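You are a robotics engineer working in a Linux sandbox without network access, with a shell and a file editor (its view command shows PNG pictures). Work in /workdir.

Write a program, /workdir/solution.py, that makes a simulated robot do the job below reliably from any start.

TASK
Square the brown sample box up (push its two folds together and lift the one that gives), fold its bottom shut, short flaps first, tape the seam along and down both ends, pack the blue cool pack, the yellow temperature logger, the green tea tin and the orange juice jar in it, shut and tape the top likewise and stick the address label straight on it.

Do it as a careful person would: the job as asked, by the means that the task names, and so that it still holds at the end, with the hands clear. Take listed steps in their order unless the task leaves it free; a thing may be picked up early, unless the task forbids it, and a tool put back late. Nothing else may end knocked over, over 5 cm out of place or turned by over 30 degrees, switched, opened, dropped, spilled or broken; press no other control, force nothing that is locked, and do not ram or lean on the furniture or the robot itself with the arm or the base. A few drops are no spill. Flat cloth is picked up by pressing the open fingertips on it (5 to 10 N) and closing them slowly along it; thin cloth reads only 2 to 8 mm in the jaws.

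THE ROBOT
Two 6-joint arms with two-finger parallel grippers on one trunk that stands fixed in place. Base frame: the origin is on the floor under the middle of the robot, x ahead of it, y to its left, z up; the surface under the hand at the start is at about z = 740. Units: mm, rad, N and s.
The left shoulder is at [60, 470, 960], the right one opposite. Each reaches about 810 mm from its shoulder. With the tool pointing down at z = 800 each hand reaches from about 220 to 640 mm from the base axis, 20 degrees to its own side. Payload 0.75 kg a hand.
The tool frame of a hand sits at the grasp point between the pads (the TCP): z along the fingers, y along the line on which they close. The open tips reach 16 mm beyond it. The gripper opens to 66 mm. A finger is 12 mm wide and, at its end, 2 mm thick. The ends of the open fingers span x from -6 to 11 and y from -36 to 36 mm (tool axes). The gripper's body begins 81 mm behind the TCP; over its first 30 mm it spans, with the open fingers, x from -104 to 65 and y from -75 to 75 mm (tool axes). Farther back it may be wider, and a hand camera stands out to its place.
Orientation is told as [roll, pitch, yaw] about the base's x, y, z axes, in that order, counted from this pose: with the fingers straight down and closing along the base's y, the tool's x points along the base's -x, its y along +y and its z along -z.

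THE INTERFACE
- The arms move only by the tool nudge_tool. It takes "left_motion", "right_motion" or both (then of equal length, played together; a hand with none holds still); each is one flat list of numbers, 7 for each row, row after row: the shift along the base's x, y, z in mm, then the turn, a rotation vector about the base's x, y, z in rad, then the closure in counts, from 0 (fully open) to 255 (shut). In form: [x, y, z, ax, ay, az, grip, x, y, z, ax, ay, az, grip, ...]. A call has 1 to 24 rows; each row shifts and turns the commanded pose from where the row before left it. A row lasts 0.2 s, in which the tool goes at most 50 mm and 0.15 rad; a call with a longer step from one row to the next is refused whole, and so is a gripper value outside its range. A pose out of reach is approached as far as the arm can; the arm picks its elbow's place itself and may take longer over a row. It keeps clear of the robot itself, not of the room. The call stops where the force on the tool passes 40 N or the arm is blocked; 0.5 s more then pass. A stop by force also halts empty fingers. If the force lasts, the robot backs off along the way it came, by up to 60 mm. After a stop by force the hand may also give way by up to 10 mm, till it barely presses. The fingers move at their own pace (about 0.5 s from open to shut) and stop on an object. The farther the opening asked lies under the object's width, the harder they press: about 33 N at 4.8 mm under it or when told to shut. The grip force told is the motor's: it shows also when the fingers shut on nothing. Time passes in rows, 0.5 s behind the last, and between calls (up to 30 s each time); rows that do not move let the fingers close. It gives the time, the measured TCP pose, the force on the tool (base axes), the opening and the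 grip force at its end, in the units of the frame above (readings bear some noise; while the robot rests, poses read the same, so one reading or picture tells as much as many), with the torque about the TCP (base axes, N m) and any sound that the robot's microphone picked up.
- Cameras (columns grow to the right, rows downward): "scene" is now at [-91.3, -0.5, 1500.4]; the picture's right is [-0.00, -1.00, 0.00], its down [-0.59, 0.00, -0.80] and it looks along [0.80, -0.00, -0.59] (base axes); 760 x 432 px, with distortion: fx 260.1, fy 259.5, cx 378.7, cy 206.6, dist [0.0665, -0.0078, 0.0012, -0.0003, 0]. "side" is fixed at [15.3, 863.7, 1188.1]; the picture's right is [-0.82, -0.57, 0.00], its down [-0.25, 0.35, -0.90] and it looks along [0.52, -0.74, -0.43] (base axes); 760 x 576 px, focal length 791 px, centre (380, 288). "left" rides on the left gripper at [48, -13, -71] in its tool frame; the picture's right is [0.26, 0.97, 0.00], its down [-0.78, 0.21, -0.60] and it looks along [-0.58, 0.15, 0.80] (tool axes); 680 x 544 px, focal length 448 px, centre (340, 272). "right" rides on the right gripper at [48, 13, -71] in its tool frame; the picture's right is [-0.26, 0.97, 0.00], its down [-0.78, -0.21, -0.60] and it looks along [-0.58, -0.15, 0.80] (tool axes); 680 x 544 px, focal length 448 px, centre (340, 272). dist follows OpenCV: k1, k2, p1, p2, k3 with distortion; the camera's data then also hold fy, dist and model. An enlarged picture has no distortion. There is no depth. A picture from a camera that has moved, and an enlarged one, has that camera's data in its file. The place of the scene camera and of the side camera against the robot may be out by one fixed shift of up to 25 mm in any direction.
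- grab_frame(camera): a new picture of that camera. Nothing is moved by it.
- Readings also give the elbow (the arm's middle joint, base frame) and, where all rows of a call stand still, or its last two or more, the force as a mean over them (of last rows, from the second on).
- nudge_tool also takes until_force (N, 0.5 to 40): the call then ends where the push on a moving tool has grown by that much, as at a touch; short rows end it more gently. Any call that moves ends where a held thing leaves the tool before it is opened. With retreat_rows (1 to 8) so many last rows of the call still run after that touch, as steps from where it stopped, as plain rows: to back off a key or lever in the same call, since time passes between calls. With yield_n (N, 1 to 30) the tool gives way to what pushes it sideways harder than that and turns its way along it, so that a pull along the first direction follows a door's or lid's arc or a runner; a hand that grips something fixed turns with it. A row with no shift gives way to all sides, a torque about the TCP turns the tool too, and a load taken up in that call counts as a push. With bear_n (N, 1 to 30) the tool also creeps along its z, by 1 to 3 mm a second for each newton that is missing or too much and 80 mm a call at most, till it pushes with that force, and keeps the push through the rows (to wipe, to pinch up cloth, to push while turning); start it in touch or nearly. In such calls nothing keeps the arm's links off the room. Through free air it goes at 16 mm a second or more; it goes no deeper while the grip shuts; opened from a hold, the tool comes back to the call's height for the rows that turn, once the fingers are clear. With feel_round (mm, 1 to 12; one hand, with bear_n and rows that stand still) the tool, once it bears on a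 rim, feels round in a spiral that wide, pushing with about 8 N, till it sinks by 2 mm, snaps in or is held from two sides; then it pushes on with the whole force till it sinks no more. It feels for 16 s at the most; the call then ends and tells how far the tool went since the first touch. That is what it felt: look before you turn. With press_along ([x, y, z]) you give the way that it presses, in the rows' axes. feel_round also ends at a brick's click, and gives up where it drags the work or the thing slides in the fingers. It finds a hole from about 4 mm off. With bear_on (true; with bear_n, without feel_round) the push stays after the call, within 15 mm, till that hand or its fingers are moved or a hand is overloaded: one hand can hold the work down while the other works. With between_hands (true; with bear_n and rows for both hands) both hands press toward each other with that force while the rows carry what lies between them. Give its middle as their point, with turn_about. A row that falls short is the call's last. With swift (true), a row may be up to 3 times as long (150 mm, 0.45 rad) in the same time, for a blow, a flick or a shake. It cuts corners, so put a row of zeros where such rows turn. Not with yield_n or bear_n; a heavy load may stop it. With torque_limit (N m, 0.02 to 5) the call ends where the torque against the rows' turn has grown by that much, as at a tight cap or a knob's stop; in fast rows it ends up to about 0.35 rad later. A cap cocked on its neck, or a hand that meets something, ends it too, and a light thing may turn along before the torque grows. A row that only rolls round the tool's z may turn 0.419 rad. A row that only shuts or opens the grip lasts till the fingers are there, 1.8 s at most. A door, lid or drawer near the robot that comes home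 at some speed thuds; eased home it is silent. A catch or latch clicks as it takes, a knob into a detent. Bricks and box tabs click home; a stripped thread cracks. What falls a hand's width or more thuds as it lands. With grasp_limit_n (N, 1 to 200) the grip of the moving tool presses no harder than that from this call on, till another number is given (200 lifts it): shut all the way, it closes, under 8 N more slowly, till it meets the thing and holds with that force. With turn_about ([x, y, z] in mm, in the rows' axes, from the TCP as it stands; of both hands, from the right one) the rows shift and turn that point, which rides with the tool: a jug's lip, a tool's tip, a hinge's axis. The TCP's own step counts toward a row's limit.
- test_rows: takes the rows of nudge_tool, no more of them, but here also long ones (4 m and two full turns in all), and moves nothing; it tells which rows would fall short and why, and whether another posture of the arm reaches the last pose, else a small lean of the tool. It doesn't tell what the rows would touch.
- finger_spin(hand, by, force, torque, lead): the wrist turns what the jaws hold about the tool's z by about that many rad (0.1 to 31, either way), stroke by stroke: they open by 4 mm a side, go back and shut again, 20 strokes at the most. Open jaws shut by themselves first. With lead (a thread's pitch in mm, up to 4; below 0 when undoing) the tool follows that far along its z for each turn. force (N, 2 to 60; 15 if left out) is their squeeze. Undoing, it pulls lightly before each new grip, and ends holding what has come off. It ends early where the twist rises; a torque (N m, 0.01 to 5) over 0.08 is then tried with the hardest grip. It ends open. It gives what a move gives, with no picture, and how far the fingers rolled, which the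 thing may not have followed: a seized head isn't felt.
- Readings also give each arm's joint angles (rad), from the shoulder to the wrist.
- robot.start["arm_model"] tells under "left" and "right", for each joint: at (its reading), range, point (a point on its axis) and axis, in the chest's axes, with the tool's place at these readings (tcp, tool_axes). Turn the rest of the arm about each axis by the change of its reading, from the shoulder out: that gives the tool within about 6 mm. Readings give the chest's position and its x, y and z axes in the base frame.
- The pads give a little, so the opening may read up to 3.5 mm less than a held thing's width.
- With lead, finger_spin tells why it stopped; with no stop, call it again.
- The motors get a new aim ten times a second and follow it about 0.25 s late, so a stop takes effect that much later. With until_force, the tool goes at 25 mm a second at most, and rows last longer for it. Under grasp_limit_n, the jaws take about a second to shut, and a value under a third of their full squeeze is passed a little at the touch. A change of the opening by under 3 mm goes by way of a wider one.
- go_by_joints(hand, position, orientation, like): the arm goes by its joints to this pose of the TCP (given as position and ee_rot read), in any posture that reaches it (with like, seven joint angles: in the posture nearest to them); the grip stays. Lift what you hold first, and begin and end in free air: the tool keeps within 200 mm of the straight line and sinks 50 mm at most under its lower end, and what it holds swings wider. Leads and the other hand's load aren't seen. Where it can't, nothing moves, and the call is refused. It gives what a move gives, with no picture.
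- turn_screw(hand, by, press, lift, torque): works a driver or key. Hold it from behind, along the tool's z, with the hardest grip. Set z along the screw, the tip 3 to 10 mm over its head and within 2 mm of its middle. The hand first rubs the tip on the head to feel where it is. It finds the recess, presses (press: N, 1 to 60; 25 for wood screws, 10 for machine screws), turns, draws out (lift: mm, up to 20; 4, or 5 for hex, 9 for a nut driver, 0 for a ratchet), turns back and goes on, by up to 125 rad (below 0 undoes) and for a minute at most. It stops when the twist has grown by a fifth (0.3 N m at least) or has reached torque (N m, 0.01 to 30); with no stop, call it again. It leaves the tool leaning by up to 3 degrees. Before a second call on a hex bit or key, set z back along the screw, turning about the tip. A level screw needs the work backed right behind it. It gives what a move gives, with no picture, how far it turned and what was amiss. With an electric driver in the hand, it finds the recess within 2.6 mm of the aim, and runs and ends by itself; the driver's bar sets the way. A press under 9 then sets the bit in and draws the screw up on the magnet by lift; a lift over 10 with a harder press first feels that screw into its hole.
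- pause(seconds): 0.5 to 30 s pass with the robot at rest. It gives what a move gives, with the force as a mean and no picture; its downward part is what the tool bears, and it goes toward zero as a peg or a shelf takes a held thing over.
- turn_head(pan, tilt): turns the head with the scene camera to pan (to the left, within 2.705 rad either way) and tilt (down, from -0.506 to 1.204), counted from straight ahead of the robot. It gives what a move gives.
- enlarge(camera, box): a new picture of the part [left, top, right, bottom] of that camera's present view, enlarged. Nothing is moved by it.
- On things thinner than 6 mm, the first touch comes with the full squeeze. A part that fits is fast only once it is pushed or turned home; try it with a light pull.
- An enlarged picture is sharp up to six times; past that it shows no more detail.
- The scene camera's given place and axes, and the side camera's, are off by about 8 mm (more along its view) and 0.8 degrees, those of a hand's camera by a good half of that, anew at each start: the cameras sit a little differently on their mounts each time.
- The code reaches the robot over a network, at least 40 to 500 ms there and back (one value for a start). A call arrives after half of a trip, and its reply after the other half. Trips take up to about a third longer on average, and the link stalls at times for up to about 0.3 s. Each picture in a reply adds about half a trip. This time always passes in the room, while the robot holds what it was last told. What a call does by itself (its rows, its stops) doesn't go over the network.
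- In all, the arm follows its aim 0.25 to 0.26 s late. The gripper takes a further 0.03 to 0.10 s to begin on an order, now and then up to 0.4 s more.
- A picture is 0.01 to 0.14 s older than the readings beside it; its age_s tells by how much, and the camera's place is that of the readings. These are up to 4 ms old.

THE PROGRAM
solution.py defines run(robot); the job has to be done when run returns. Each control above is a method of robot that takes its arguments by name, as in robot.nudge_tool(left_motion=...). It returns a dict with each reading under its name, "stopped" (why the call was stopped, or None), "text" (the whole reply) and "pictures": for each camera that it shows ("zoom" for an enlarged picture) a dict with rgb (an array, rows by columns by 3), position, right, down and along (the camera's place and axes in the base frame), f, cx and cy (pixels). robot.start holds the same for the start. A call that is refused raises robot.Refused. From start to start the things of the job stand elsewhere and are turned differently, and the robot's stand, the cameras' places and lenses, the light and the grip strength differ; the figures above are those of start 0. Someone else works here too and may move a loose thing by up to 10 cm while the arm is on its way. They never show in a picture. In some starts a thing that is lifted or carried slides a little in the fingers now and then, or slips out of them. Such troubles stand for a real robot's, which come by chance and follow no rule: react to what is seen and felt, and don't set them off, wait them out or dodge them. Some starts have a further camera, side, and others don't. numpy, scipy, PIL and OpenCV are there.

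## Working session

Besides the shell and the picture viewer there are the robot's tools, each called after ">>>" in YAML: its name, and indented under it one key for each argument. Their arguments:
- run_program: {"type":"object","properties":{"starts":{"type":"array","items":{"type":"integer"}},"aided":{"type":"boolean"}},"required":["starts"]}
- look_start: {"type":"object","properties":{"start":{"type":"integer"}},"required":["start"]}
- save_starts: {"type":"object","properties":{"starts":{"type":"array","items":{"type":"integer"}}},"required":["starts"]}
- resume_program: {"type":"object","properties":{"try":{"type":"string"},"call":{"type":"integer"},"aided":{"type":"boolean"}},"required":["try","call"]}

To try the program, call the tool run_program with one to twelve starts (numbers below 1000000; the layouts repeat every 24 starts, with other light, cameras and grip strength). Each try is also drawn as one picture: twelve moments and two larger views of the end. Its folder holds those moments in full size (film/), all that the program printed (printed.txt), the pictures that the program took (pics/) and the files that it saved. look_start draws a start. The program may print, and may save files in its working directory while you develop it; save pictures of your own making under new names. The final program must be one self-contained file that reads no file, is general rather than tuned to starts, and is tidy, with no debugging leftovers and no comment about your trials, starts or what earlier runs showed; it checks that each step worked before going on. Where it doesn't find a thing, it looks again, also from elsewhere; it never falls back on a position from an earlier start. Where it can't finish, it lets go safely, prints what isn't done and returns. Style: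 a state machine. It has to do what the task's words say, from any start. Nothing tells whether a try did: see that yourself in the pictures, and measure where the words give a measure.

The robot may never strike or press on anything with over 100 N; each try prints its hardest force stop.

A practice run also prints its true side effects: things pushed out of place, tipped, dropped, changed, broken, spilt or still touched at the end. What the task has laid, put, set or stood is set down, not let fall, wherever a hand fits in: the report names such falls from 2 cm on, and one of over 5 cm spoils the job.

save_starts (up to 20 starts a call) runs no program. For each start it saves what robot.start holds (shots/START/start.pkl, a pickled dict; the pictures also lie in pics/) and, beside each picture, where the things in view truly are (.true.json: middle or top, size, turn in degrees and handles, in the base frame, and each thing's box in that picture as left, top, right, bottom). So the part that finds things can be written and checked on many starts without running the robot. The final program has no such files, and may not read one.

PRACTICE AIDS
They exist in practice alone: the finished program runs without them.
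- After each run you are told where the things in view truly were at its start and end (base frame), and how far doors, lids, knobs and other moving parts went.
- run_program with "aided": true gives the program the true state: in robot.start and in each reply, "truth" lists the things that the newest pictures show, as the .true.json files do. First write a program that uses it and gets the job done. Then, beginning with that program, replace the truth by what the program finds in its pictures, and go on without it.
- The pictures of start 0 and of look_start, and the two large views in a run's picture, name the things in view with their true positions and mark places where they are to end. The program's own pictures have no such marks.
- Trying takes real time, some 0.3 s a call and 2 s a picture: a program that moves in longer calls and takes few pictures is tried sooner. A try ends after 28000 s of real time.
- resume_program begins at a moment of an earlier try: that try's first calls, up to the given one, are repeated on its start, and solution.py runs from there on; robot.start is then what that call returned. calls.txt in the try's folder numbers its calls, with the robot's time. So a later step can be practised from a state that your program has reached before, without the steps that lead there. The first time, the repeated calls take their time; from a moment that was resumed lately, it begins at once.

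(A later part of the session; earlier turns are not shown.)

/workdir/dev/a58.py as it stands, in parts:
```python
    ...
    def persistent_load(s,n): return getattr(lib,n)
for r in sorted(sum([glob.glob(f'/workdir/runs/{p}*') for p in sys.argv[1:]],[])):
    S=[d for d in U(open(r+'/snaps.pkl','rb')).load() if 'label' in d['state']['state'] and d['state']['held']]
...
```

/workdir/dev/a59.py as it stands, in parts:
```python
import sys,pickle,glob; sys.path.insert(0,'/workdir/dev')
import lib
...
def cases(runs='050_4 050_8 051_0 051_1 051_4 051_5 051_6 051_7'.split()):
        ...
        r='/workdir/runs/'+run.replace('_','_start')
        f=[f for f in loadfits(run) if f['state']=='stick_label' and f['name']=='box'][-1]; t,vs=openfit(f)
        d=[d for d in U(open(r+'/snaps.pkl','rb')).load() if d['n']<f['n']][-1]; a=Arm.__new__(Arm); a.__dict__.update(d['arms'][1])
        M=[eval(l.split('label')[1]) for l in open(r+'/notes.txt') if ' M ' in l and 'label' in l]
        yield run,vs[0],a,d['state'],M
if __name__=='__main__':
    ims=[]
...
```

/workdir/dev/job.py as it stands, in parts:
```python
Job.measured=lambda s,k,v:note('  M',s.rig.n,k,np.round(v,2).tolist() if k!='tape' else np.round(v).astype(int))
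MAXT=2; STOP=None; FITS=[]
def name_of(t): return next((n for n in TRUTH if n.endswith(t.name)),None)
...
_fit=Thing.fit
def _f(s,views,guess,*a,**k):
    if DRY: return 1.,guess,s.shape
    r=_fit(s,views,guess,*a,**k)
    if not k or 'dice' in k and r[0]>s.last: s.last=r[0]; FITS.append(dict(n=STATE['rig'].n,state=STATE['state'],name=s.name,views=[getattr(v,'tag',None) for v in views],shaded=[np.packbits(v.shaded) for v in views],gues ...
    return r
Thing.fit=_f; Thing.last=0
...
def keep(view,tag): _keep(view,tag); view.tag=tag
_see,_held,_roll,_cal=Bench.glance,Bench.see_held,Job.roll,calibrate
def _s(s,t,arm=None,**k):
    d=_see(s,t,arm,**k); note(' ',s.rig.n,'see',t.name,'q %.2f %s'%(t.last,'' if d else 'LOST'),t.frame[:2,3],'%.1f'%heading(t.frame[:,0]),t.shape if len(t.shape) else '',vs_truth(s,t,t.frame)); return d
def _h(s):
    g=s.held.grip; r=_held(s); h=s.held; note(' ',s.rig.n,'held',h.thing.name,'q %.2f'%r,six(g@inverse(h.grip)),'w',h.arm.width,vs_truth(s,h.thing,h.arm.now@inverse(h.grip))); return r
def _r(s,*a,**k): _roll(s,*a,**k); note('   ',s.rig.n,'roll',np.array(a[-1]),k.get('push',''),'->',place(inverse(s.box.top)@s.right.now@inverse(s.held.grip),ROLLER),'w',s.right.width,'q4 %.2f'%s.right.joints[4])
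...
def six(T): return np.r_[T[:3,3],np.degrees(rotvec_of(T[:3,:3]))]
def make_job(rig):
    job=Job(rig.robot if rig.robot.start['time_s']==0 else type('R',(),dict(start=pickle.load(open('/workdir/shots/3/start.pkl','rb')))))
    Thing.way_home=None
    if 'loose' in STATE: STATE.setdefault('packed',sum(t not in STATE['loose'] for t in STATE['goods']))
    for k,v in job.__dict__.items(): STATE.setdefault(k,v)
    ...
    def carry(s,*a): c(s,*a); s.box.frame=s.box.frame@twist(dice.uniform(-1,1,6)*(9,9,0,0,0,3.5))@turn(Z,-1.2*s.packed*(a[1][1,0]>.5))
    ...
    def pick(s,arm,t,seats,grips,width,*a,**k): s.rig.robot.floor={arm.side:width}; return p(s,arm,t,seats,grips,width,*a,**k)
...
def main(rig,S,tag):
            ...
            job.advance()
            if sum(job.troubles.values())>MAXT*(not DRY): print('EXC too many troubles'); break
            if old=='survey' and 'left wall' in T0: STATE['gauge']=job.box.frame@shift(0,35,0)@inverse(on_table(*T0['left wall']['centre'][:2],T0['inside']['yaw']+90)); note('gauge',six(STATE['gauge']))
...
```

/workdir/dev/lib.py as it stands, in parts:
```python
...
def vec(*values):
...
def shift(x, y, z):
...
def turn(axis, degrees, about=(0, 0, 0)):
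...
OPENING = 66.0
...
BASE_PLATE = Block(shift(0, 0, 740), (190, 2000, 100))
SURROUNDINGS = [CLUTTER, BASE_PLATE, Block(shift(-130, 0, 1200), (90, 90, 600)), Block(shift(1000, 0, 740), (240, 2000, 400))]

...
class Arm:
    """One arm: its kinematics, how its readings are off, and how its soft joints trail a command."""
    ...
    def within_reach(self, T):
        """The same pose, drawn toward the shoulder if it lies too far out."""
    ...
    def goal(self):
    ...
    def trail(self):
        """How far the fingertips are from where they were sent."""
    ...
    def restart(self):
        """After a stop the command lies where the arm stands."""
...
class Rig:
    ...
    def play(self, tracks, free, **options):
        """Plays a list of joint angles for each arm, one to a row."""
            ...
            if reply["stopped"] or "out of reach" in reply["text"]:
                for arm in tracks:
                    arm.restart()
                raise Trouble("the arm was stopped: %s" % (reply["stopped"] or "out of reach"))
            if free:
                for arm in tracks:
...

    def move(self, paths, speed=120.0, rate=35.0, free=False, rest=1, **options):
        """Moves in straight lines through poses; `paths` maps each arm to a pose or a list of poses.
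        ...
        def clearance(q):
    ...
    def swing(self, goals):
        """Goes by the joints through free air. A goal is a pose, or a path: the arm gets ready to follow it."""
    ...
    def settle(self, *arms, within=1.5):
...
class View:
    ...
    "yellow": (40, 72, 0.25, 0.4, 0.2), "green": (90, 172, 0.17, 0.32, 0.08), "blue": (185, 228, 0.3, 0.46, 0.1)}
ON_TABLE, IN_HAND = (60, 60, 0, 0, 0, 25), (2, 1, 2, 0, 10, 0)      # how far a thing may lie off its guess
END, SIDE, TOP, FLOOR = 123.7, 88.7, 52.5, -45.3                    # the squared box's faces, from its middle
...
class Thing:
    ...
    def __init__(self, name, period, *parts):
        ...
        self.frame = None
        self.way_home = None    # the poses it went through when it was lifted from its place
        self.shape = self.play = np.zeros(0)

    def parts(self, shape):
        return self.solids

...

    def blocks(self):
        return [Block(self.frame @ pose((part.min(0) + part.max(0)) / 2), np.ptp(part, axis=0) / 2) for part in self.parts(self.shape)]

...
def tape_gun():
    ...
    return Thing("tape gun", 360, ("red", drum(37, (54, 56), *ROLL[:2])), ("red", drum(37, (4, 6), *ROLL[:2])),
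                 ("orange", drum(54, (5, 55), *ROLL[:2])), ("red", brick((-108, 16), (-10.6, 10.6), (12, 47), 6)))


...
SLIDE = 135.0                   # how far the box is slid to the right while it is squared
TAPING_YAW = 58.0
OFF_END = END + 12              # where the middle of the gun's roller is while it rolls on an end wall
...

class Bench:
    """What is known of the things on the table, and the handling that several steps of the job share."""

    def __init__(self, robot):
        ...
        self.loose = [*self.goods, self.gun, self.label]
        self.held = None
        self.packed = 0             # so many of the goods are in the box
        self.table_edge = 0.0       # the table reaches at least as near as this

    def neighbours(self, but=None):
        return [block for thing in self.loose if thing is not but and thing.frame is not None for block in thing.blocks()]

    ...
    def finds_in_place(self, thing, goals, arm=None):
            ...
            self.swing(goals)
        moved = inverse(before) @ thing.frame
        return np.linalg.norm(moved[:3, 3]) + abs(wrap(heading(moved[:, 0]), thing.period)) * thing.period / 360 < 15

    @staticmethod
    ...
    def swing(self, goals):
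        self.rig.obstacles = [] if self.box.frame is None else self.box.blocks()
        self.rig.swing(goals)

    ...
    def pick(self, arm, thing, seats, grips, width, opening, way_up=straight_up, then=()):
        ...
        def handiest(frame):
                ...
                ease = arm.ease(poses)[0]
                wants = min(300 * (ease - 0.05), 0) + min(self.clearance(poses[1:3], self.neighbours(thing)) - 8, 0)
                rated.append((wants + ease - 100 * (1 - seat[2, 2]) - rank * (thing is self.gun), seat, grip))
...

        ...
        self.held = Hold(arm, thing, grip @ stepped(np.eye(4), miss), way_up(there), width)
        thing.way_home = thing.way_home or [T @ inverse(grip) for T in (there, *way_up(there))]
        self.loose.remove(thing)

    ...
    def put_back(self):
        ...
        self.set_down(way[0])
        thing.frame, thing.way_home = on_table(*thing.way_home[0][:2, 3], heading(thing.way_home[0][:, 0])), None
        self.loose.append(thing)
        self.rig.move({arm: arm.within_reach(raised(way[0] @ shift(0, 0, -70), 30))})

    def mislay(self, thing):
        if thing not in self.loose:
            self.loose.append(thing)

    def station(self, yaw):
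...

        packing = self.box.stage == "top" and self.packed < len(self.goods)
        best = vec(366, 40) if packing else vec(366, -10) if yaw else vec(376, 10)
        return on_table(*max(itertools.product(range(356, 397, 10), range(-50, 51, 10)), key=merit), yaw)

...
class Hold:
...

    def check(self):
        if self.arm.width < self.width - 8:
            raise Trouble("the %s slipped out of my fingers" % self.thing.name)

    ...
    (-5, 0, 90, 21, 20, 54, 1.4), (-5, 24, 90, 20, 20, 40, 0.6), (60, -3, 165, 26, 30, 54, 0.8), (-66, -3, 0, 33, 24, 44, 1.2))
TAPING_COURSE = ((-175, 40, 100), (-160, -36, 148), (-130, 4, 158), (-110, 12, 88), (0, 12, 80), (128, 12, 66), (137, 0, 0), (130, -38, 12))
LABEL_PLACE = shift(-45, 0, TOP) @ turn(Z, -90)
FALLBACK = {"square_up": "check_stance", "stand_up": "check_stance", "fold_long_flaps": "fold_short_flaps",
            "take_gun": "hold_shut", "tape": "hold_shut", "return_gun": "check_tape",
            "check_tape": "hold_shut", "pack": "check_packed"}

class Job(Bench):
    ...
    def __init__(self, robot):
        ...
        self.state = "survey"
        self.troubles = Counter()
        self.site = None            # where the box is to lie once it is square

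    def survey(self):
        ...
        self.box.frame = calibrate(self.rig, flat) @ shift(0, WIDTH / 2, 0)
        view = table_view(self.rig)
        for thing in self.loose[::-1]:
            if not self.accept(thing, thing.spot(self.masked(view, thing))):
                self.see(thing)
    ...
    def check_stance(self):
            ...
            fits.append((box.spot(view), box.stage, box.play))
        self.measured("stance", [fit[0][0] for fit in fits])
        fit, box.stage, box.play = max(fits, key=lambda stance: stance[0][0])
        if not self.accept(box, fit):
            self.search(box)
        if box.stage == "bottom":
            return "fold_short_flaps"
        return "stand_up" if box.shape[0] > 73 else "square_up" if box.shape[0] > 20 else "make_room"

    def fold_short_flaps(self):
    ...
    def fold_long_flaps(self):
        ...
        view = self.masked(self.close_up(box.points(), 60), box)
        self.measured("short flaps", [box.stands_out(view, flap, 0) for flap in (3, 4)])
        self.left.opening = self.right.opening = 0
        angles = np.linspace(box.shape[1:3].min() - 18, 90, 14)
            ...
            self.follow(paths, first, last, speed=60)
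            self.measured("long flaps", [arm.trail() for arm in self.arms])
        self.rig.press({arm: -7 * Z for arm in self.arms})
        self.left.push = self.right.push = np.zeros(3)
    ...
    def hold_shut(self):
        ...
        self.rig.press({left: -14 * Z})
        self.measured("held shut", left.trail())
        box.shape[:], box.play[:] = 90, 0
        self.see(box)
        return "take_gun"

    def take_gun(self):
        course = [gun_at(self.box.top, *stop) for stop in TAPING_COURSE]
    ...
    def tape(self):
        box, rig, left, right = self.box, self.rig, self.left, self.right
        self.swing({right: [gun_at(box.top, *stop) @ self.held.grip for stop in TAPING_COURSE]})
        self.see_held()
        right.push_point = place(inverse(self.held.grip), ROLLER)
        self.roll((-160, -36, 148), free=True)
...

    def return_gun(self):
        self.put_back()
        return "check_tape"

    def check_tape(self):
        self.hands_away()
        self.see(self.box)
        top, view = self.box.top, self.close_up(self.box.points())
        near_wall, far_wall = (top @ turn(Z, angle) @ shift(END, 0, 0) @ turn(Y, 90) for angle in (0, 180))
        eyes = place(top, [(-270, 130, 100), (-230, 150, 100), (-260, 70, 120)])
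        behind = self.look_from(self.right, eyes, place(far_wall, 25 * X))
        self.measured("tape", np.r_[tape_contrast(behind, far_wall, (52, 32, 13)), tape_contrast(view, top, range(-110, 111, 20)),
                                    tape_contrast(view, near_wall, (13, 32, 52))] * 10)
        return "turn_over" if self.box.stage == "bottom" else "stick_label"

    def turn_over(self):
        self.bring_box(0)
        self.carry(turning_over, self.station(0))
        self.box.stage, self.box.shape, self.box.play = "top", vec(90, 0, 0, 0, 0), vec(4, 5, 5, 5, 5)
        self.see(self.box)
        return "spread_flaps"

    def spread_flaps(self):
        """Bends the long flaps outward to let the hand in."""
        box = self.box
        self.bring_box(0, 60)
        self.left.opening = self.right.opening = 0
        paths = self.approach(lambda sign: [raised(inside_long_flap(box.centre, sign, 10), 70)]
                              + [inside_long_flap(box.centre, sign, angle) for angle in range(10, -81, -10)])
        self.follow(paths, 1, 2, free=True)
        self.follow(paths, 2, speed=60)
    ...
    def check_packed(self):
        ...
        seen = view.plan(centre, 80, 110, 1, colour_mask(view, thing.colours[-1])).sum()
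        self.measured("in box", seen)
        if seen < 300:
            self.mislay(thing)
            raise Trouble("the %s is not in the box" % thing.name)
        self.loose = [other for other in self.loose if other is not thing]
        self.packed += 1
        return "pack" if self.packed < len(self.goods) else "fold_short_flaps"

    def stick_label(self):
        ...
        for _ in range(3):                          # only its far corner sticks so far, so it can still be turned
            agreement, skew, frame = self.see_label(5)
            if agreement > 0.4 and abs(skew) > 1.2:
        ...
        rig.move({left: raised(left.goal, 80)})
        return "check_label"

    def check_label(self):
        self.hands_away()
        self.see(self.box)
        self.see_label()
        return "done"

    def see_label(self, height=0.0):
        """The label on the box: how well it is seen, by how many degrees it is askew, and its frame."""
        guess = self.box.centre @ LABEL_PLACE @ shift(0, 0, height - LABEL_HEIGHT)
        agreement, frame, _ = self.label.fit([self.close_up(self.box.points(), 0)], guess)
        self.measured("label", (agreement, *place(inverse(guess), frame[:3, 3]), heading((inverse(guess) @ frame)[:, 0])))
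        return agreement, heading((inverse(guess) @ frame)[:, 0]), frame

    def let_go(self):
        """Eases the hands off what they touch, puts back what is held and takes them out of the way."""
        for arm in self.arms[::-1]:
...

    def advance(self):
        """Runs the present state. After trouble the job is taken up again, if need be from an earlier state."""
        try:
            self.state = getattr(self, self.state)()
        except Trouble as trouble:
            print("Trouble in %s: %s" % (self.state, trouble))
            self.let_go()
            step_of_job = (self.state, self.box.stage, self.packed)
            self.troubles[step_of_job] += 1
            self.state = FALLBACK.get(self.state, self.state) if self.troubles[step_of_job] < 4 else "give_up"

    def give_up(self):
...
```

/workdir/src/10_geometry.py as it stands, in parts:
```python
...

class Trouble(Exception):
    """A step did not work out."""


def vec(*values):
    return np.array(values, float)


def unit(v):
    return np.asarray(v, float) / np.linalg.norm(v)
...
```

View /workdir/v/m.png

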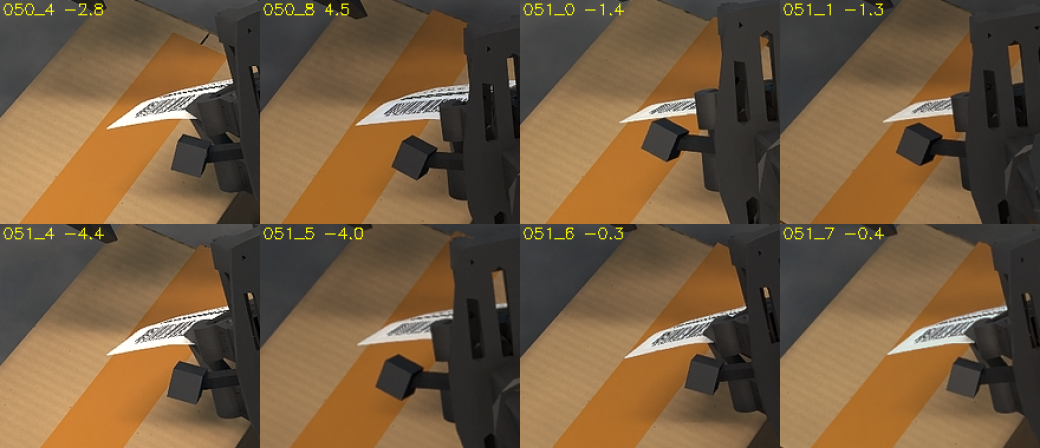

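```bash
cd /workdir
sed -n '/^def openfit/,/^def overlay/p;/^def views/,/^def /p' dev/off.py | head -24; cat > dev/a60.py <<'E'
import sys,pickle,glob; sys.path.insert(0,'/workdir/dev')
import lib
from lib import *
class U(pickle.Unpickler):
    def persistent_load(s,n): return getattr(lib,n)
def load(f):
    d=pickle.load(open(f+'.pkl','rb')); v=View.__new__(View); v.__dict__.update(d); v.rgb=cv2.imread(f+'.png')[...,::-1].copy(); v.masks={}
    v.hidden=np.unpackbits(d['hid'])[:v.rgb[...,0].size].reshape(v.rgb.shape[:2])>0; v.shaded=v.hidden&False; return v
if __name__=='__main__':
  ims=[]
  for r in sorted(sum([glob.glob(f'/workdir/runs/{p}*') for p in sys.argv[1:]],[])):
    S=U(open(r+'/snaps.pkl','rb')).load()
    for l in open(r+'/notes.txt'):
        if ' M ' in l and ' tape ' in l:
            n=int(l.split()[1]); top=[d for d in S if d['n']<=n][-1]['state']['box'].top; v=load(f'{r}/views/{n:04d}_right'); h=load(sorted(f for f in glob.glob(r+'/views/*head.png') if int(f[-13:-9])<n)[-1][:-4])
            near,far=(top@turn(Z,a)@shift(END,0,0)@turn(Y,90)@shift(40,0,0) for a in(0,180)); a=v.plan(far,40,60,1.5)[::-1,::-1]; a=np.uint8(np.clip(a*(110/np.median(a[...,0])),0,255))
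            im=np.vstack([np.zeros((14,81,3),np.uint8),a,h.plan(top,124,60,1.5),h.plan(near,40,60,1.5)]); im=np.pad(im,((0,3),(0,3),(0,0))); cv2.putText(im,r.split('start')[1]+' '+''.join(l.split('[')[1].split()[:3]),(1,11),0,.4,(255,255,0)); ims.append(im)
  ims+=[0*ims[0]]*(-len(ims)%min(len(ims),16)); cv2.imwrite('/workdir/v/m.png',np.vstack([np.hstack(ims[i:i+16]) for i in range(0,len(ims),16)])[...,::-1])
E
python3 dev/a60.py 051
```

```text
def views(run,pat='*'): return [loadview(f) for f in sorted(glob.glob(f'/workdir/runs/{run}/views/{pat}.png'))]
class FakeRobot:
    def __init__(s,i=3): s.start=pickle.load(open(f'/workdir/shots/{i}/start.pkl','rb'))
def grid(ims,cols,w=None,fn='/workdir/v/m.png'):
def openfit(f):
    t=allthings()[f['name']]; t.shape,t.play=f['shape'].copy(),f['play'].copy()
    if f['stage']: t.stage=f['stage']
    vs=[loadview(f"{f['run']}/views/{tag}.pkl") for tag in f['views']]
    for v,s in zip(vs,f['shaded']): v.shaded=np.unpackbits(s)[:v.hidden.size].reshape(v.hidden.shape)>0
    return t,vs
```

View /workdir/v/m.png

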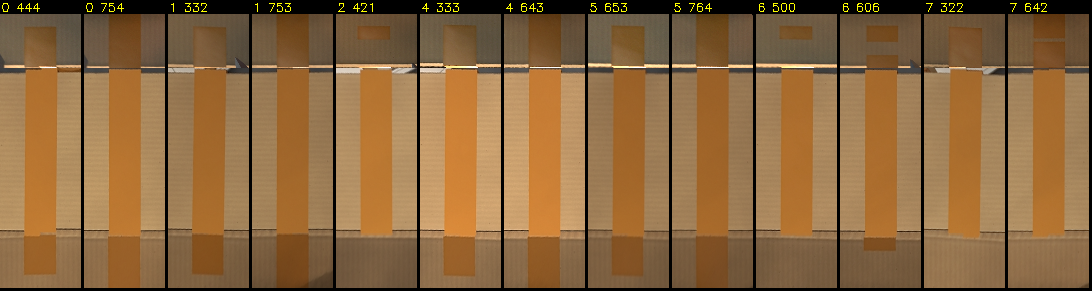

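```bash
cd /workdir && python3 - <<'P'
from ed import *
redef(50,'tape_contrast','''
def tape_contrast(view, face, places):
    """How much redder than the card a strip along a face's x axis is at both its edges, at these places."""
    def contrast(x):
        red, green, blue = np.log(view.plan(face @ shift(x, 0, 0), 3, 48, 1).mean(0) + 4).T
        redness = np.convolve(2 * red - green - blue, np.ones(7) / 7, "same")
        return max(min(redness[middle + 17 * side] - redness[middle + 31 * side] for side in (1, -1)) for middle in range(34, 63))

    return vec(*map(contrast, places))
''')
P
./b dev/job.py; cat > dev/a61.py <<'E'
from a60 import *
for r in sorted(sum([glob.glob(f'/workdir/runs/{p}*') for p in sys.argv[1:]],[])):
    S=U(open(r+'/snaps.pkl','rb')).load()
    for l in open(r+'/notes.txt'):
        if ' M ' in l and ' tape ' in l:
            n=int(l.split()[1]); top=[d for d in S if d['n']<=n][-1]['state']['box'].top; v=load(f'{r}/views/{n:04d}_right'); h=load(sorted(f for f in glob.glob(r+'/views/*head.png') if int(f[-13:-9])<n)[-1][:-4])
            near,far=(top@turn(Z,a)@shift(END,0,0)@turn(Y,90) for a in(0,180)); I=lambda x:(x*100).round().astype(int)
            print(r[-2:],I(tape_contrast(v,far,(52,32,13))),I(tape_contrast(h,top,range(-110,111,20))).min(),I(tape_contrast(h,near,(13,32,52))),end=' | ')
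E
cd dev; python3 a61.py 051 | ../f 900
```

```text
t0 [64 62 53] 90 [88 85 84] | t0 [88 81 76] 89 [85 80 80] | t1 [42 42 42] 90 [107 104 101] | t1 [91 66 47] 89 [98 96 92] | t2 [54 1 1] 91 [1 1 0] | t4 [47 41 40] 89 [88 83 84] | t4 [83 72 54] 88 [85 84 86] | t5 [79 64 58] 91 [86 83 82] | t5 [86 80 71] 92 [77 74 70] | t6 [67 0 1] 91 [1 1 0] | t6 [84 -1 72] 91 [87 0 0] | t7 [49 45 35] 91 [-1 1 1] | t7 [79 69 55] 91 [-1 0 1] | 
```

```bash
cd /workdir && grep -n "class Trouble" -A3 src/10_geometry.py; sed -n 1,16p src/10_geometry.py; python3 - <<'P'
from ed import *
sub(10,'''class Trouble(Exception):''','''class Trouble(Exception):
    """A step did not go as it should."""


class Slip(Trouble):
    """What a hand held has left it."""


class OLD(Exception):''')
redef(10,'OLD','')
sub(20,'''                for arm in tracks:
                    arm.restart()
                raise Trouble("the arm was stopped: %s" % (reply["stopped"] or "out of reach"))
''','''                for arm in self.arms if reply["stopped"] else tracks:
                    arm.restart()
                reason = reply["stopped"] or "a pose was out of reach"
                raise Slip(reason) if "left the tool" in reason else Trouble(reason)
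''',
', Block(shift(1000, 0, 740), (240, 2000, 400))]',']')
sub(50,'''(2, 1, 2, 0, 10, 0)      #''','''(15, 2, 3, 0, 10, 0)     #''',
'''        self.way_home = None    # the poses it went through when it was lifted from its place
''','''        self.way_home = None    # the poses it went through when it was lifted from its place
        self.astray = False     # whether it has got out of its place through the robot
''',
'''    def blocks(self):
        return [Block(self.frame @ pose((part''','''    def off(self, frame):
        """How far the thing lies from a frame: its shift in mm and its turn in degrees, added up."""
        moved = inverse(frame) @ self.frame
        return np.linalg.norm(moved[:2, 3]) + abs(wrap(heading(moved[:, 0]), self.period)) * self.period / 360

    def blocks(self):
        return [Block(self.frame @ pose((part''',
'''("red", brick((-108, 16), (-10.6, 10.6), (12, 47), 6)))
''','''gun_handle())


def gun_handle():
    return "red", brick((-108, 16), (-10.6, 10.6), (12, 47), 6)
''')
sub(55,'TAPING_YAW = 58.0','TAPING_YAW = 50.0')
sub(60,'''        self.held = None
        self.packed''','''        self.signs = []
        self.held = None
        self.packed''',
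'''        return [block for thing in self.loose if thing is not but and thing.frame is not None for block in thing.blocks()]''',
'''        return [block for thing in self.loose if thing is not but and thing.frame is not None for block in thing.blocks()] + self.signs''',
'''        moved = inverse(before) @ thing.frame
        return np.linalg.norm(moved[:3, 3]) + abs(wrap(heading(moved[:, 0]), thing.period)) * thing.period / 360 < 15
''','''        return thing.off(before) < 15
''',
'''self.rig.obstacles = [] if self.box.frame is None else self.box.blocks()''','''self.rig.obstacles = self.signs + ([] if self.box.frame is None else self.box.blocks())''',
'''self.clearance(poses[1:3], self.neighbours(thing)) - 8''','''self.clearance(poses[1:3], self.neighbours(thing) + Thing.blocks(self.box)) - 8''',
'''        thing.way_home = thing.way_home or [T @ inverse(grip) for T in (there, *way_up(there))]
''','''        if thing.way_home is None or not thing.astray and thing.off(thing.way_home[0]) > OUT_OF_PLACE:
            thing.way_home = [T @ inverse(grip) for T in (there, *way_up(there))]
''',
'''        thing.frame, thing.way_home = on_table(*thing.way_home[0][:2, 3], heading(thing.way_home[0][:, 0])), None
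''','''        thing.frame = on_table(*thing.way_home[0][:2, 3], heading(thing.way_home[0][:, 0]))
''',
'''        self.loose.append(thing)
        self.rig.move({arm: arm.within''','''        self.mislay(thing)
        self.rig.move({arm: arm.within''',
'''    def mislay(self, thing):
''','''    def mislay(self, thing):
        thing.astray = True
''',
'vec(366, -10) if yaw','vec(356, -30) if yaw',
'''raise Trouble("the %s slipped out''','''raise Slip("the %s slipped out''',
'''class Bench:''','''OUT_OF_PLACE = 35.0


class Bench:''',
'''        self.troubles = Counter()
''','''        self.to_do = list(STEPS)
        self.visits = Counter()
''',
'''        view = table_view(self.rig)
        for thing''','''        view = table_view(self.rig)
        self.signs = spot_signs(view)
        for thing''',
'''        self.measured("stance", [fit[0][0] for fit in fits])
''','',
'''        if box.stage == "bottom":
            return "fold_short_flaps"
''','''        if box.stage == "bottom":
            self.to_do.pop(0)
            return "fold_short_flaps"
''',
'''        self.measured("short flaps", [box.stands_out(view, flap, 0) for flap in (3, 4)])
''','''        if max(box.stands_out(view, flap, 0) for flap in (3, 4)) > 0.7 and self.tries() < 3:
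            raise Trouble("a short flap still stands up")
''',
'''            self.measured("long flaps", [arm.trail() for arm in self.arms])
''','''            if max(np.linalg.norm(arm.trail()) for arm in self.arms) > 32:
                raise Trouble("a long flap does not go down")
''',
'''        self.measured("held shut", left.trail())
        box.shape[:], box.play[:] = 90, 0
        self.see(box)
''','''        box.shape[:], box.play[:] = 90, 0
        if abs(left.trail()[2]) > 14 or not self.glance(box):
            raise Trouble("the flaps are not shut under my hand")
        box.play[1:3] = 25
''',
'''        self.measured("in box", seen)
''','',
'''        self.packed += 1
''','''        self.packed += 1
        self.to_do.pop(0)
''',
'''        self.swing({right: [gun_at(box.top, *stop) @ self.held.grip for stop in TAPING_COURSE]})
        self.see_held()
''','',
'''((-175, 40, 100), (-160, -36, 148)''','''((-180, 20, 125), (-160, -36, 148)''',
'''FALLBACK = {"square_up": "check_stance", "stand_up": "check_stance", "fold_long_flaps": "fold_short_flaps",
            "take_gun": "hold_shut", "tape": "hold_shut", "return_gun": "check_tape",
            "check_tape": "hold_shut", "pack": "check_packed"}''',
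'''STEPS = ("square the box up", "shut and tape its bottom", *("pack the " + thing.name for thing in goods()),
         "shut and tape its top", "stick the label on straight")
FALLBACK = {                    # where the job is taken up after trouble in a state, if not in the same one
    "square_up": "check_stance", "stand_up": "check_stance", "fold_long_flaps": "fold_short_flaps",
    "take_gun": "hold_shut", "check_gun": "hold_shut", "tape": "return_gun", "fetch_gun": "return_gun",
    "check_tape": "hold_shut", "turn_over": "check_turned", "pack": "check_packed", "check_packed": "pack",
    "lay_label": "check_label", "check_label": "take_label"}''')
redef(60,'see_held','''
    def see_held(self, part):
        """Measures by a part of the held thing how it sits in the fingers, in which it may have slid or swivelled."""
        hold, arm = self.held, self.held.arm
        guesses = [arm.now @ turn(Y, swivel) @ inverse(hold.first_grip) @ shift(slide, 0, 0) for swivel in (0, -12, -25) for slide in (0, 25)]
        view = self.close_up(np.vstack([place(guess, part[1]) for guess in guesses]), 50)
        model = Thing(hold.thing.name, 360, part)
        agreement, frame, _ = max((model.fit([view], guess, IN_HAND, (24, 14, 8, 4)) for guess in guesses), key=lambda fit: fit[0])
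        if agreement > 0.6:
            hold.grip = inverse(frame) @ arm.now
        return agreement > 0.6
''')
redef(60,'take_gun','''
    def lift_gun(self, then=()):
        if not self.held:
            seats = [turn(X, lean, GUN_GRIP[:3, 3]) for lean in range(0, 19, 2)]
            self.pick(self.right, self.gun, seats, [GUN_GRIP @ turn(Y, tilt) for tilt in (0, 5, 10)], 22, 50, on_edge, then)
            self.lift(4.3, [(*ROLLER - 15 * X, 35)])

    def take_gun(self):
        self.lift_gun([gun_at(self.box.top, *stop) for stop in TAPING_COURSE])
        return "check_gun"

    def check_gun(self):
        self.swing({self.right: [gun_at(self.box.top, *stop) @ self.held.first_grip for stop in TAPING_COURSE]})
        self.held.check()
        if (self.see_held(gun_handle()) and self.held.has_stayed(14, 16)) or self.tries() % 3 == 0:
            return "tape"
        self.put_back()
        return "take_gun"
''')
redef(60,'lift','''
    def lift(self, weight, more_balls=()):
        hold = self.held
        balls = np.array([*((*part.mean(0), np.ptp(part, axis=0).max() / 2) for part in hold.thing.solids), *more_balls])
        balls[:, :3] = place(inverse(hold.grip), balls[:, :3])
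        hold.arm.load, hold.arm.load_balls = (weight, balls[:len(hold.thing.solids), :3].mean(0)), balls
        self.rig.move({hold.arm: hold.way_up}, speed=80, rate=25)
        hold.check()
''')
sub(60,'''    def check(self):
''','''    def has_stayed(self, slide, swivel):
        """Whether the thing has moved in the fingers by less than so many mm and degrees."""
        change = step(self.first_grip, self.grip)
        return np.linalg.norm(change[:3]) < slide and np.degrees(np.linalg.norm(change[3:])) < swivel

    def check(self):
''')
redef(60,'return_gun','''
    def return_gun(self):
        if self.held:
            self.put_back()
        self.hands_away()
        self.box.shape[1:3] = 80
        self.see(self.box)
        if self.tries() < 4:
            self.see(self.gun)
            self.gun.astray = self.gun.off(self.gun.way_home[0]) > OUT_OF_PLACE
        return "fetch_gun" if self.gun.astray and self.tries() < 3 else "check_tape"

    def fetch_gun(self):
        self.lift_gun()
        return "return_gun"
''')
redef(60,'check_tape','''
    def taped_along(self):
        """Sees at which places the seam on top, and then the near end wall, are taped."""
        view = self.close_up(self.box.points())
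        return (tape_contrast(view, self.box.top, range(-110, 111, 20)) > 0.15,
                tape_contrast(view, self.box.end_wall(0), (12, 31, 50)) > 0.15)

    def check_tape(self):
        """The tape is to run all along the seam and well down both ends."""
        box = self.box
        if self.taped_along()[0].mean() < 0.5:
            raise Trouble("the seam is not taped")
        box.shape[:], box.play[:] = 90, 0
        self.see(box)
        seam, near = self.taped_along()
        eyes = place(box.top, [(-270, 130, 100), (-230, 150, 100), (-260, 70, 120)])
        far = tape_contrast(self.look_from(self.right, eyes, place(box.end_wall(180), 25 * X)), box.end_wall(180), (12, 31, 50)) > 0.15
        self.hands_away()
        depth = 3 if self.tries() == 1 else 2
        if not all([*seam, *near[:depth], *far[:depth]]):
            raise Trouble("the tape has gaps")
        self.to_do.pop(0)
        return "turn_over" if box.stage == "bottom" else "take_label"
''')
redef(60,'turn_over','''
    def turn_over(self):
        self.bring_box(0)
        self.carry(turning_over, self.station(0))
        return "check_turned"

    def check_turned(self):
        self.hands_away()
        self.see(self.box)
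        if self.taped_along()[0].mean() > 0.7:
            return "turn_over"
        self.box.stage, self.box.shape, self.box.play = "top", vec(90, 0, 0, 0, 0), vec(4, 5, 5, 5, 5)
        self.see(self.box)
        return "spread_flaps"
''')
redef(60,'stick_label','''
    def label_spot(self, height=0.0):
        """Where the label is aimed: it lands a little short and turned."""
        return self.box.centre @ LABEL_PLACE @ shift(2, 6, height) @ turn(Z, 2)

    def on_label(self, x, y, height):
        return tips(self.label_spot(), (x, y, height), (0, -cos(50), -sin(50)), X)

    def take_label(self):
        label = self.label
        self.pick(self.right, label, [np.eye(4)], [label_grip(bearing) for bearing in (45, 60, 75, 90)], 4, 44,
                  then=[self.label_spot(over - LABEL_HEIGHT) for over in (110, 0)])
        self.rig.move({self.right: [label.frame @ shift(-back, 0, up) @ self.held.grip for back, up in ((15, 15), (30, 130))]}, speed=50)
        return "lay_label"

    def lay_label(self):
        """Lowers the label on the box, pins it with the left hand and draws the right fingers out."""
        rig, left, right = self.rig, self.left, self.right
        grip = shift(0, 0, -LABEL_HEIGHT) @ self.held.grip
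        left.opening = 50
        self.approach(lambda sign: [self.on_label(20, 60, 120), self.on_label(20, 5, 0)] if sign > 0
                      else [self.label_spot(over) @ grip for over in (110, 0)])
        if self.glance(self.label):
            raise Slip("the label has stayed on its feeder")
        rig.move({right: self.label_spot(90) @ grip}, free=True)
        rig.settle(right)
        self.unload()
        rig.move({right: self.label_spot(4) @ grip}, speed=40)
        rig.move({left: [self.on_label(20, 5, 30), self.on_label(20, 5, 4)]}, speed=70)
        rig.press({left: -10 * Z})
        rig.jaws({right: 10}, 5)
        rig.move({right: pose(-55 * unit(right.goal[:3, 2] * (1, 1, 0))) @ right.goal}, speed=30)
        rig.move({right: raised(right.goal, 90)})
        self.swing({right: rest_pose(right)})
        for x, y in ((-20, -22), (-20, 22), (20, 22), (20, -22)):
            left.push = np.zeros(3)
            rig.move({left: [raised(left.goal, 25), self.on_label(x, y, 25), self.on_label(x, y, 4)]}, speed=70)
            rig.press({left: -7 * Z})
        left.push = np.zeros(3)
        rig.move({left: raised(left.goal, 80)})
        return "check_label"
''')
redef(60,'see_label','')
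redef(60,'check_label','''
    def check_label(self):
        if self.held:
            return "lay_label"
        self.hands_away()
        self.see(self.box)
        guess = self.box.centre @ LABEL_PLACE @ shift(0, 0, -LABEL_HEIGHT)
        agreement, frame, _ = self.label.fit([self.close_up(self.box.points(), 0)], guess, reaches=(30, 16, 8, 4))
        if agreement < 0.5:
            self.mislay(self.label)
            raise Trouble("the label is not on the box")
        if abs(heading((inverse(guess) @ frame)[:, 0])) < 8:
            self.to_do.pop(0)
        return "finish"
''')
redef(60,'let_go','''
    def finish(self):
        if self.held:
            self.attempt(self.lay_down)
            self.let_go()
        if self.gun.astray:
            self.to_do.append("put the tape gun back in its place")
        print("Not done: " + ", ".join(self.to_do) if self.to_do else "The parcel is done.")
        return "done"

    def ease_off(self, arm):
        """Takes a hand off what it touches and up."""
        away = -2 * arm.push
        if self.held and self.held.arm is arm and self.held.thing is self.gun:
            away = 15 * unit((arm.goal - self.box.frame)[:3, 3] * (1, 1, 0))
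        if not (self.held and self.held.arm is arm):
            arm.opening = min(arm.width + 10, OPENING)
        back, arm.push = pose(away) @ arm.goal, np.zeros(3)
        self.rig.move({arm: [back, arm.within_reach(raised(back, np.clip(1040 - back[2, 3], 70, 170)))]}, speed=70)

    def let_go(self):
        """Eases the hands off, puts back what is held, save the sticky label, and takes the hands out of the way."""
        for arm in self.arms[::-1]:
            self.attempt(self.ease_off, arm)
        if self.held and self.held.thing is not self.label:
            self.attempt(self.put_back)
        if not self.held:
            self.attempt(self.hands_away)

    def attempt(self, action, *arguments):
        """Gives what the action gives, or None if it runs into trouble."""
        try:
            return action(*arguments)
        except (Trouble, ValueError, LookupError, cv2.error) as trouble:
            print("Trouble in %s: %s" % (action.__name__, trouble))
            if isinstance(trouble, Slip) and self.held:
                self.mislay(self.held.thing)
                self.unload()
            return None

    def tries(self):
        """How often the present state has been entered for the present step of the job."""
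        return self.visits[self.state, len(self.to_do)]
''')
redef(60,'advance','''
    def advance(self):
        """Runs the present state and goes on to the next."""
        self.visits[self.state, len(self.to_do)] += 1
        if self.tries() > 7:
            self.state = "finish"
        following = self.attempt(getattr(self, self.state))
        if following is None:
            self.let_go()
        self.state = following or FALLBACK.get(self.state, self.state)
''')
redef(60,'give_up','')
sub(60,'''    def mislay(self, thing):
''','''    def lay_down(self):
        """Lowers the held thing where it is till it touches, and lets it go."""
        arm = self.held.arm
        with suppress(Trouble):
            self.rig.move({arm: raised(arm.goal, TABLE + 30 - arm.goal[2, 3])}, speed=25, until_force=6)
        self.mislay(self.held.thing)
        self.unload()
        self.rig.jaws({arm: OPENING})

    def mislay(self, thing):
''')
sub(50,'''    def parts(self, shape):
        across''','''    def end_wall(self, angle):
        """Axes on the end wall where the tape ends (0) or begins (180): x runs down it."""
        return self.top @ turn(Z, angle) @ shift(END, 0, 0) @ turn(Y, 90)

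    def parts(self, shape):
        across''')
sub('dev/job.py','''Job.measured=lambda s,k,v:note('  M',s.rig.n,k,np.round(v,2).tolist() if k!='tape' else np.round(v).astype(int))
MAXT=2;''','''_tc,_so,_tr,_att=tape_contrast,Box.stands_out,Arm.trail,Job.attempt; TROUBLES=[]
def tape_contrast(v,f,p):
    if DRY: return np.ones(len(p))*(STATE['state']!='check_turned')
    r=_tc(v,f,p); note('  M',STATE['rig'].n,'tape' if v.joints is not None else 'strip',(r*10).round().astype(int)); return r
def _x(s,*a): r=0 if DRY else _so(s,*a); note('  M',STATE['rig'].n,'short flap %.2f'%r); return r
def _y(s): r=_tr(s)*(not DRY); note('  M',STATE['rig'].n,'trail',r); return r
def _z(s,f,*a):
    def g(*a):
        try: return f(*a)
        except Exception as e:
            TROUBLES.append(e); note('  T',s.rig.n,f.__name__,e); print(s.rig.n,end=' ')
            if not isinstance(e,Trouble): print([(x.name,x.lineno) for x in traceback.extract_tb(e.__traceback__)[1:]])
            if isinstance(e,Trouble): e.args=(str(e).split(';')[0].replace(' (the readings are from after the stop)',''),)
            raise
    g.__name__=f.__name__; return _att(s,g,*a)
Box.stands_out,Arm.trail,Job.attempt=_x,_y,_z
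MAXT=9;''',
'''def _h(s):
    g=s.held.grip; r=_held(s)''','''def _h(s,*a):
    g=s.held.grip; r=_held(s,*a)''',
"sum(job.troubles.values())>MAXT*(not DRY)","len(TROUBLES)>MAXT*(not DRY)",
"    Thing.way_home=None\n","    Thing.way_home=None; Thing.astray=False\n",
"    if DRY: return 1.,guess,s.shape","    if DRY: return (0. if s.name=='address label' and STATE['state']=='lay_label' else 1.),guess,s.shape",
"    r=_fit(s,views,guess,*a,**k)\n","    r=_fit(s,views,guess,*a,**k)\n    if STATE['state']=='check_label' and s.name!='box': print('label q %.1f'%r[0],six(inverse(guess)@r[1])[[0,1,5]])\n")
P
./b dev/job.py; cat dryall; time ./dryall
```

```text
22:class Trouble(Exception):
23-    """A step did not work out."""
24-
25-
"""Makes up the brown sample box, packs it, tapes it shut and labels it.

Lengths are in mm, angles in degrees unless they belong to joints, poses are 4 x 4 matrices.
"""
import itertools
from collections import Counter
from contextlib import suppress

import cv2
import numpy as np
from scipy import ndimage
from scipy.optimize import least_squares
from scipy.spatial.distance import cdist
from scipy.spatial.transform import Rotation

# ---------------------------------------------------------------- geometry
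#!/bin/bash
cd /workdir; export OMP_NUM_THREADS=1 OPENBLAS_NUM_THREADS=1; for i in ${@:-$(seq 0 23)}; do echo $i; done | xargs -P2 -I{} sh -c 'o=$(./dry.py {}); echo {} jumps $(echo "$o" | grep -c JUMP) $(echo "$o" | grep -v JUMP | cut -c1-250)' | sort -n | awk "!/dry ok/ || /Trouble|EXC/" | head -${N:-8}
0 jumps 2 q2=0.20 at 0/5 attempt/g/tape/swing/swing [396. -10. 47.] 119 Trouble in tape: the left arm does not reach EXC too many troubles ended in return_gun bottom call 132 dry ok 132 calls 248 s
2 jumps 4 q2=0.20 at 0/5 attempt/g/tape/swing/swing [398. -36. 51.] 118 Trouble in tape: the left arm does not reach EXC too many troubles ended in return_gun bottom call 131 dry ok 131 calls 247 s
4 jumps 1 q2=0.20 at 0/5 attempt/g/tape/swing/swing [386. -30. 49.] 118 Trouble in tape: the left arm does not reach EXC too many troubles ended in return_gun bottom call 131 dry ok 131 calls 246 s
6 jumps 1 q2=0.20 at 0/5 attempt/g/tape/swing/swing [403. -33. 47.] 110 Trouble in tape: the left arm does not reach EXC too many troubles ended in return_gun bottom call 123 dry ok 123 calls 232 s
11 jumps 2 q2=0.20 at 0/5 attempt/g/tape/swing/swing [399. -37. 50.] 118 Trouble in tape: the left arm does not reach EXC too many troubles ended in return_gun bottom call 131 dry ok 131 calls 247 s
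14 jumps 2 q3=-3.14 at 0/53 pick/pick/finds_in_place/swing/swing [362. 44. 48.] 101 Trouble in take_gun: the right arm does not reach EXC too many troubles ended in hold_shut bottom call 105 dry ok 105 calls 191 s
19 jumps 0 q3=-3.08 at 0/53 pick/pick/finds_in_place/swing/swing [360. 49. 51.] 103 Trouble in take_gun: the right arm does not reach EXC too many troubles ended in hold_shut bottom call 107 dry ok 107 calls 195 s
real	1m44.334s
user	3m11.021s
sys	0m5.752s
```

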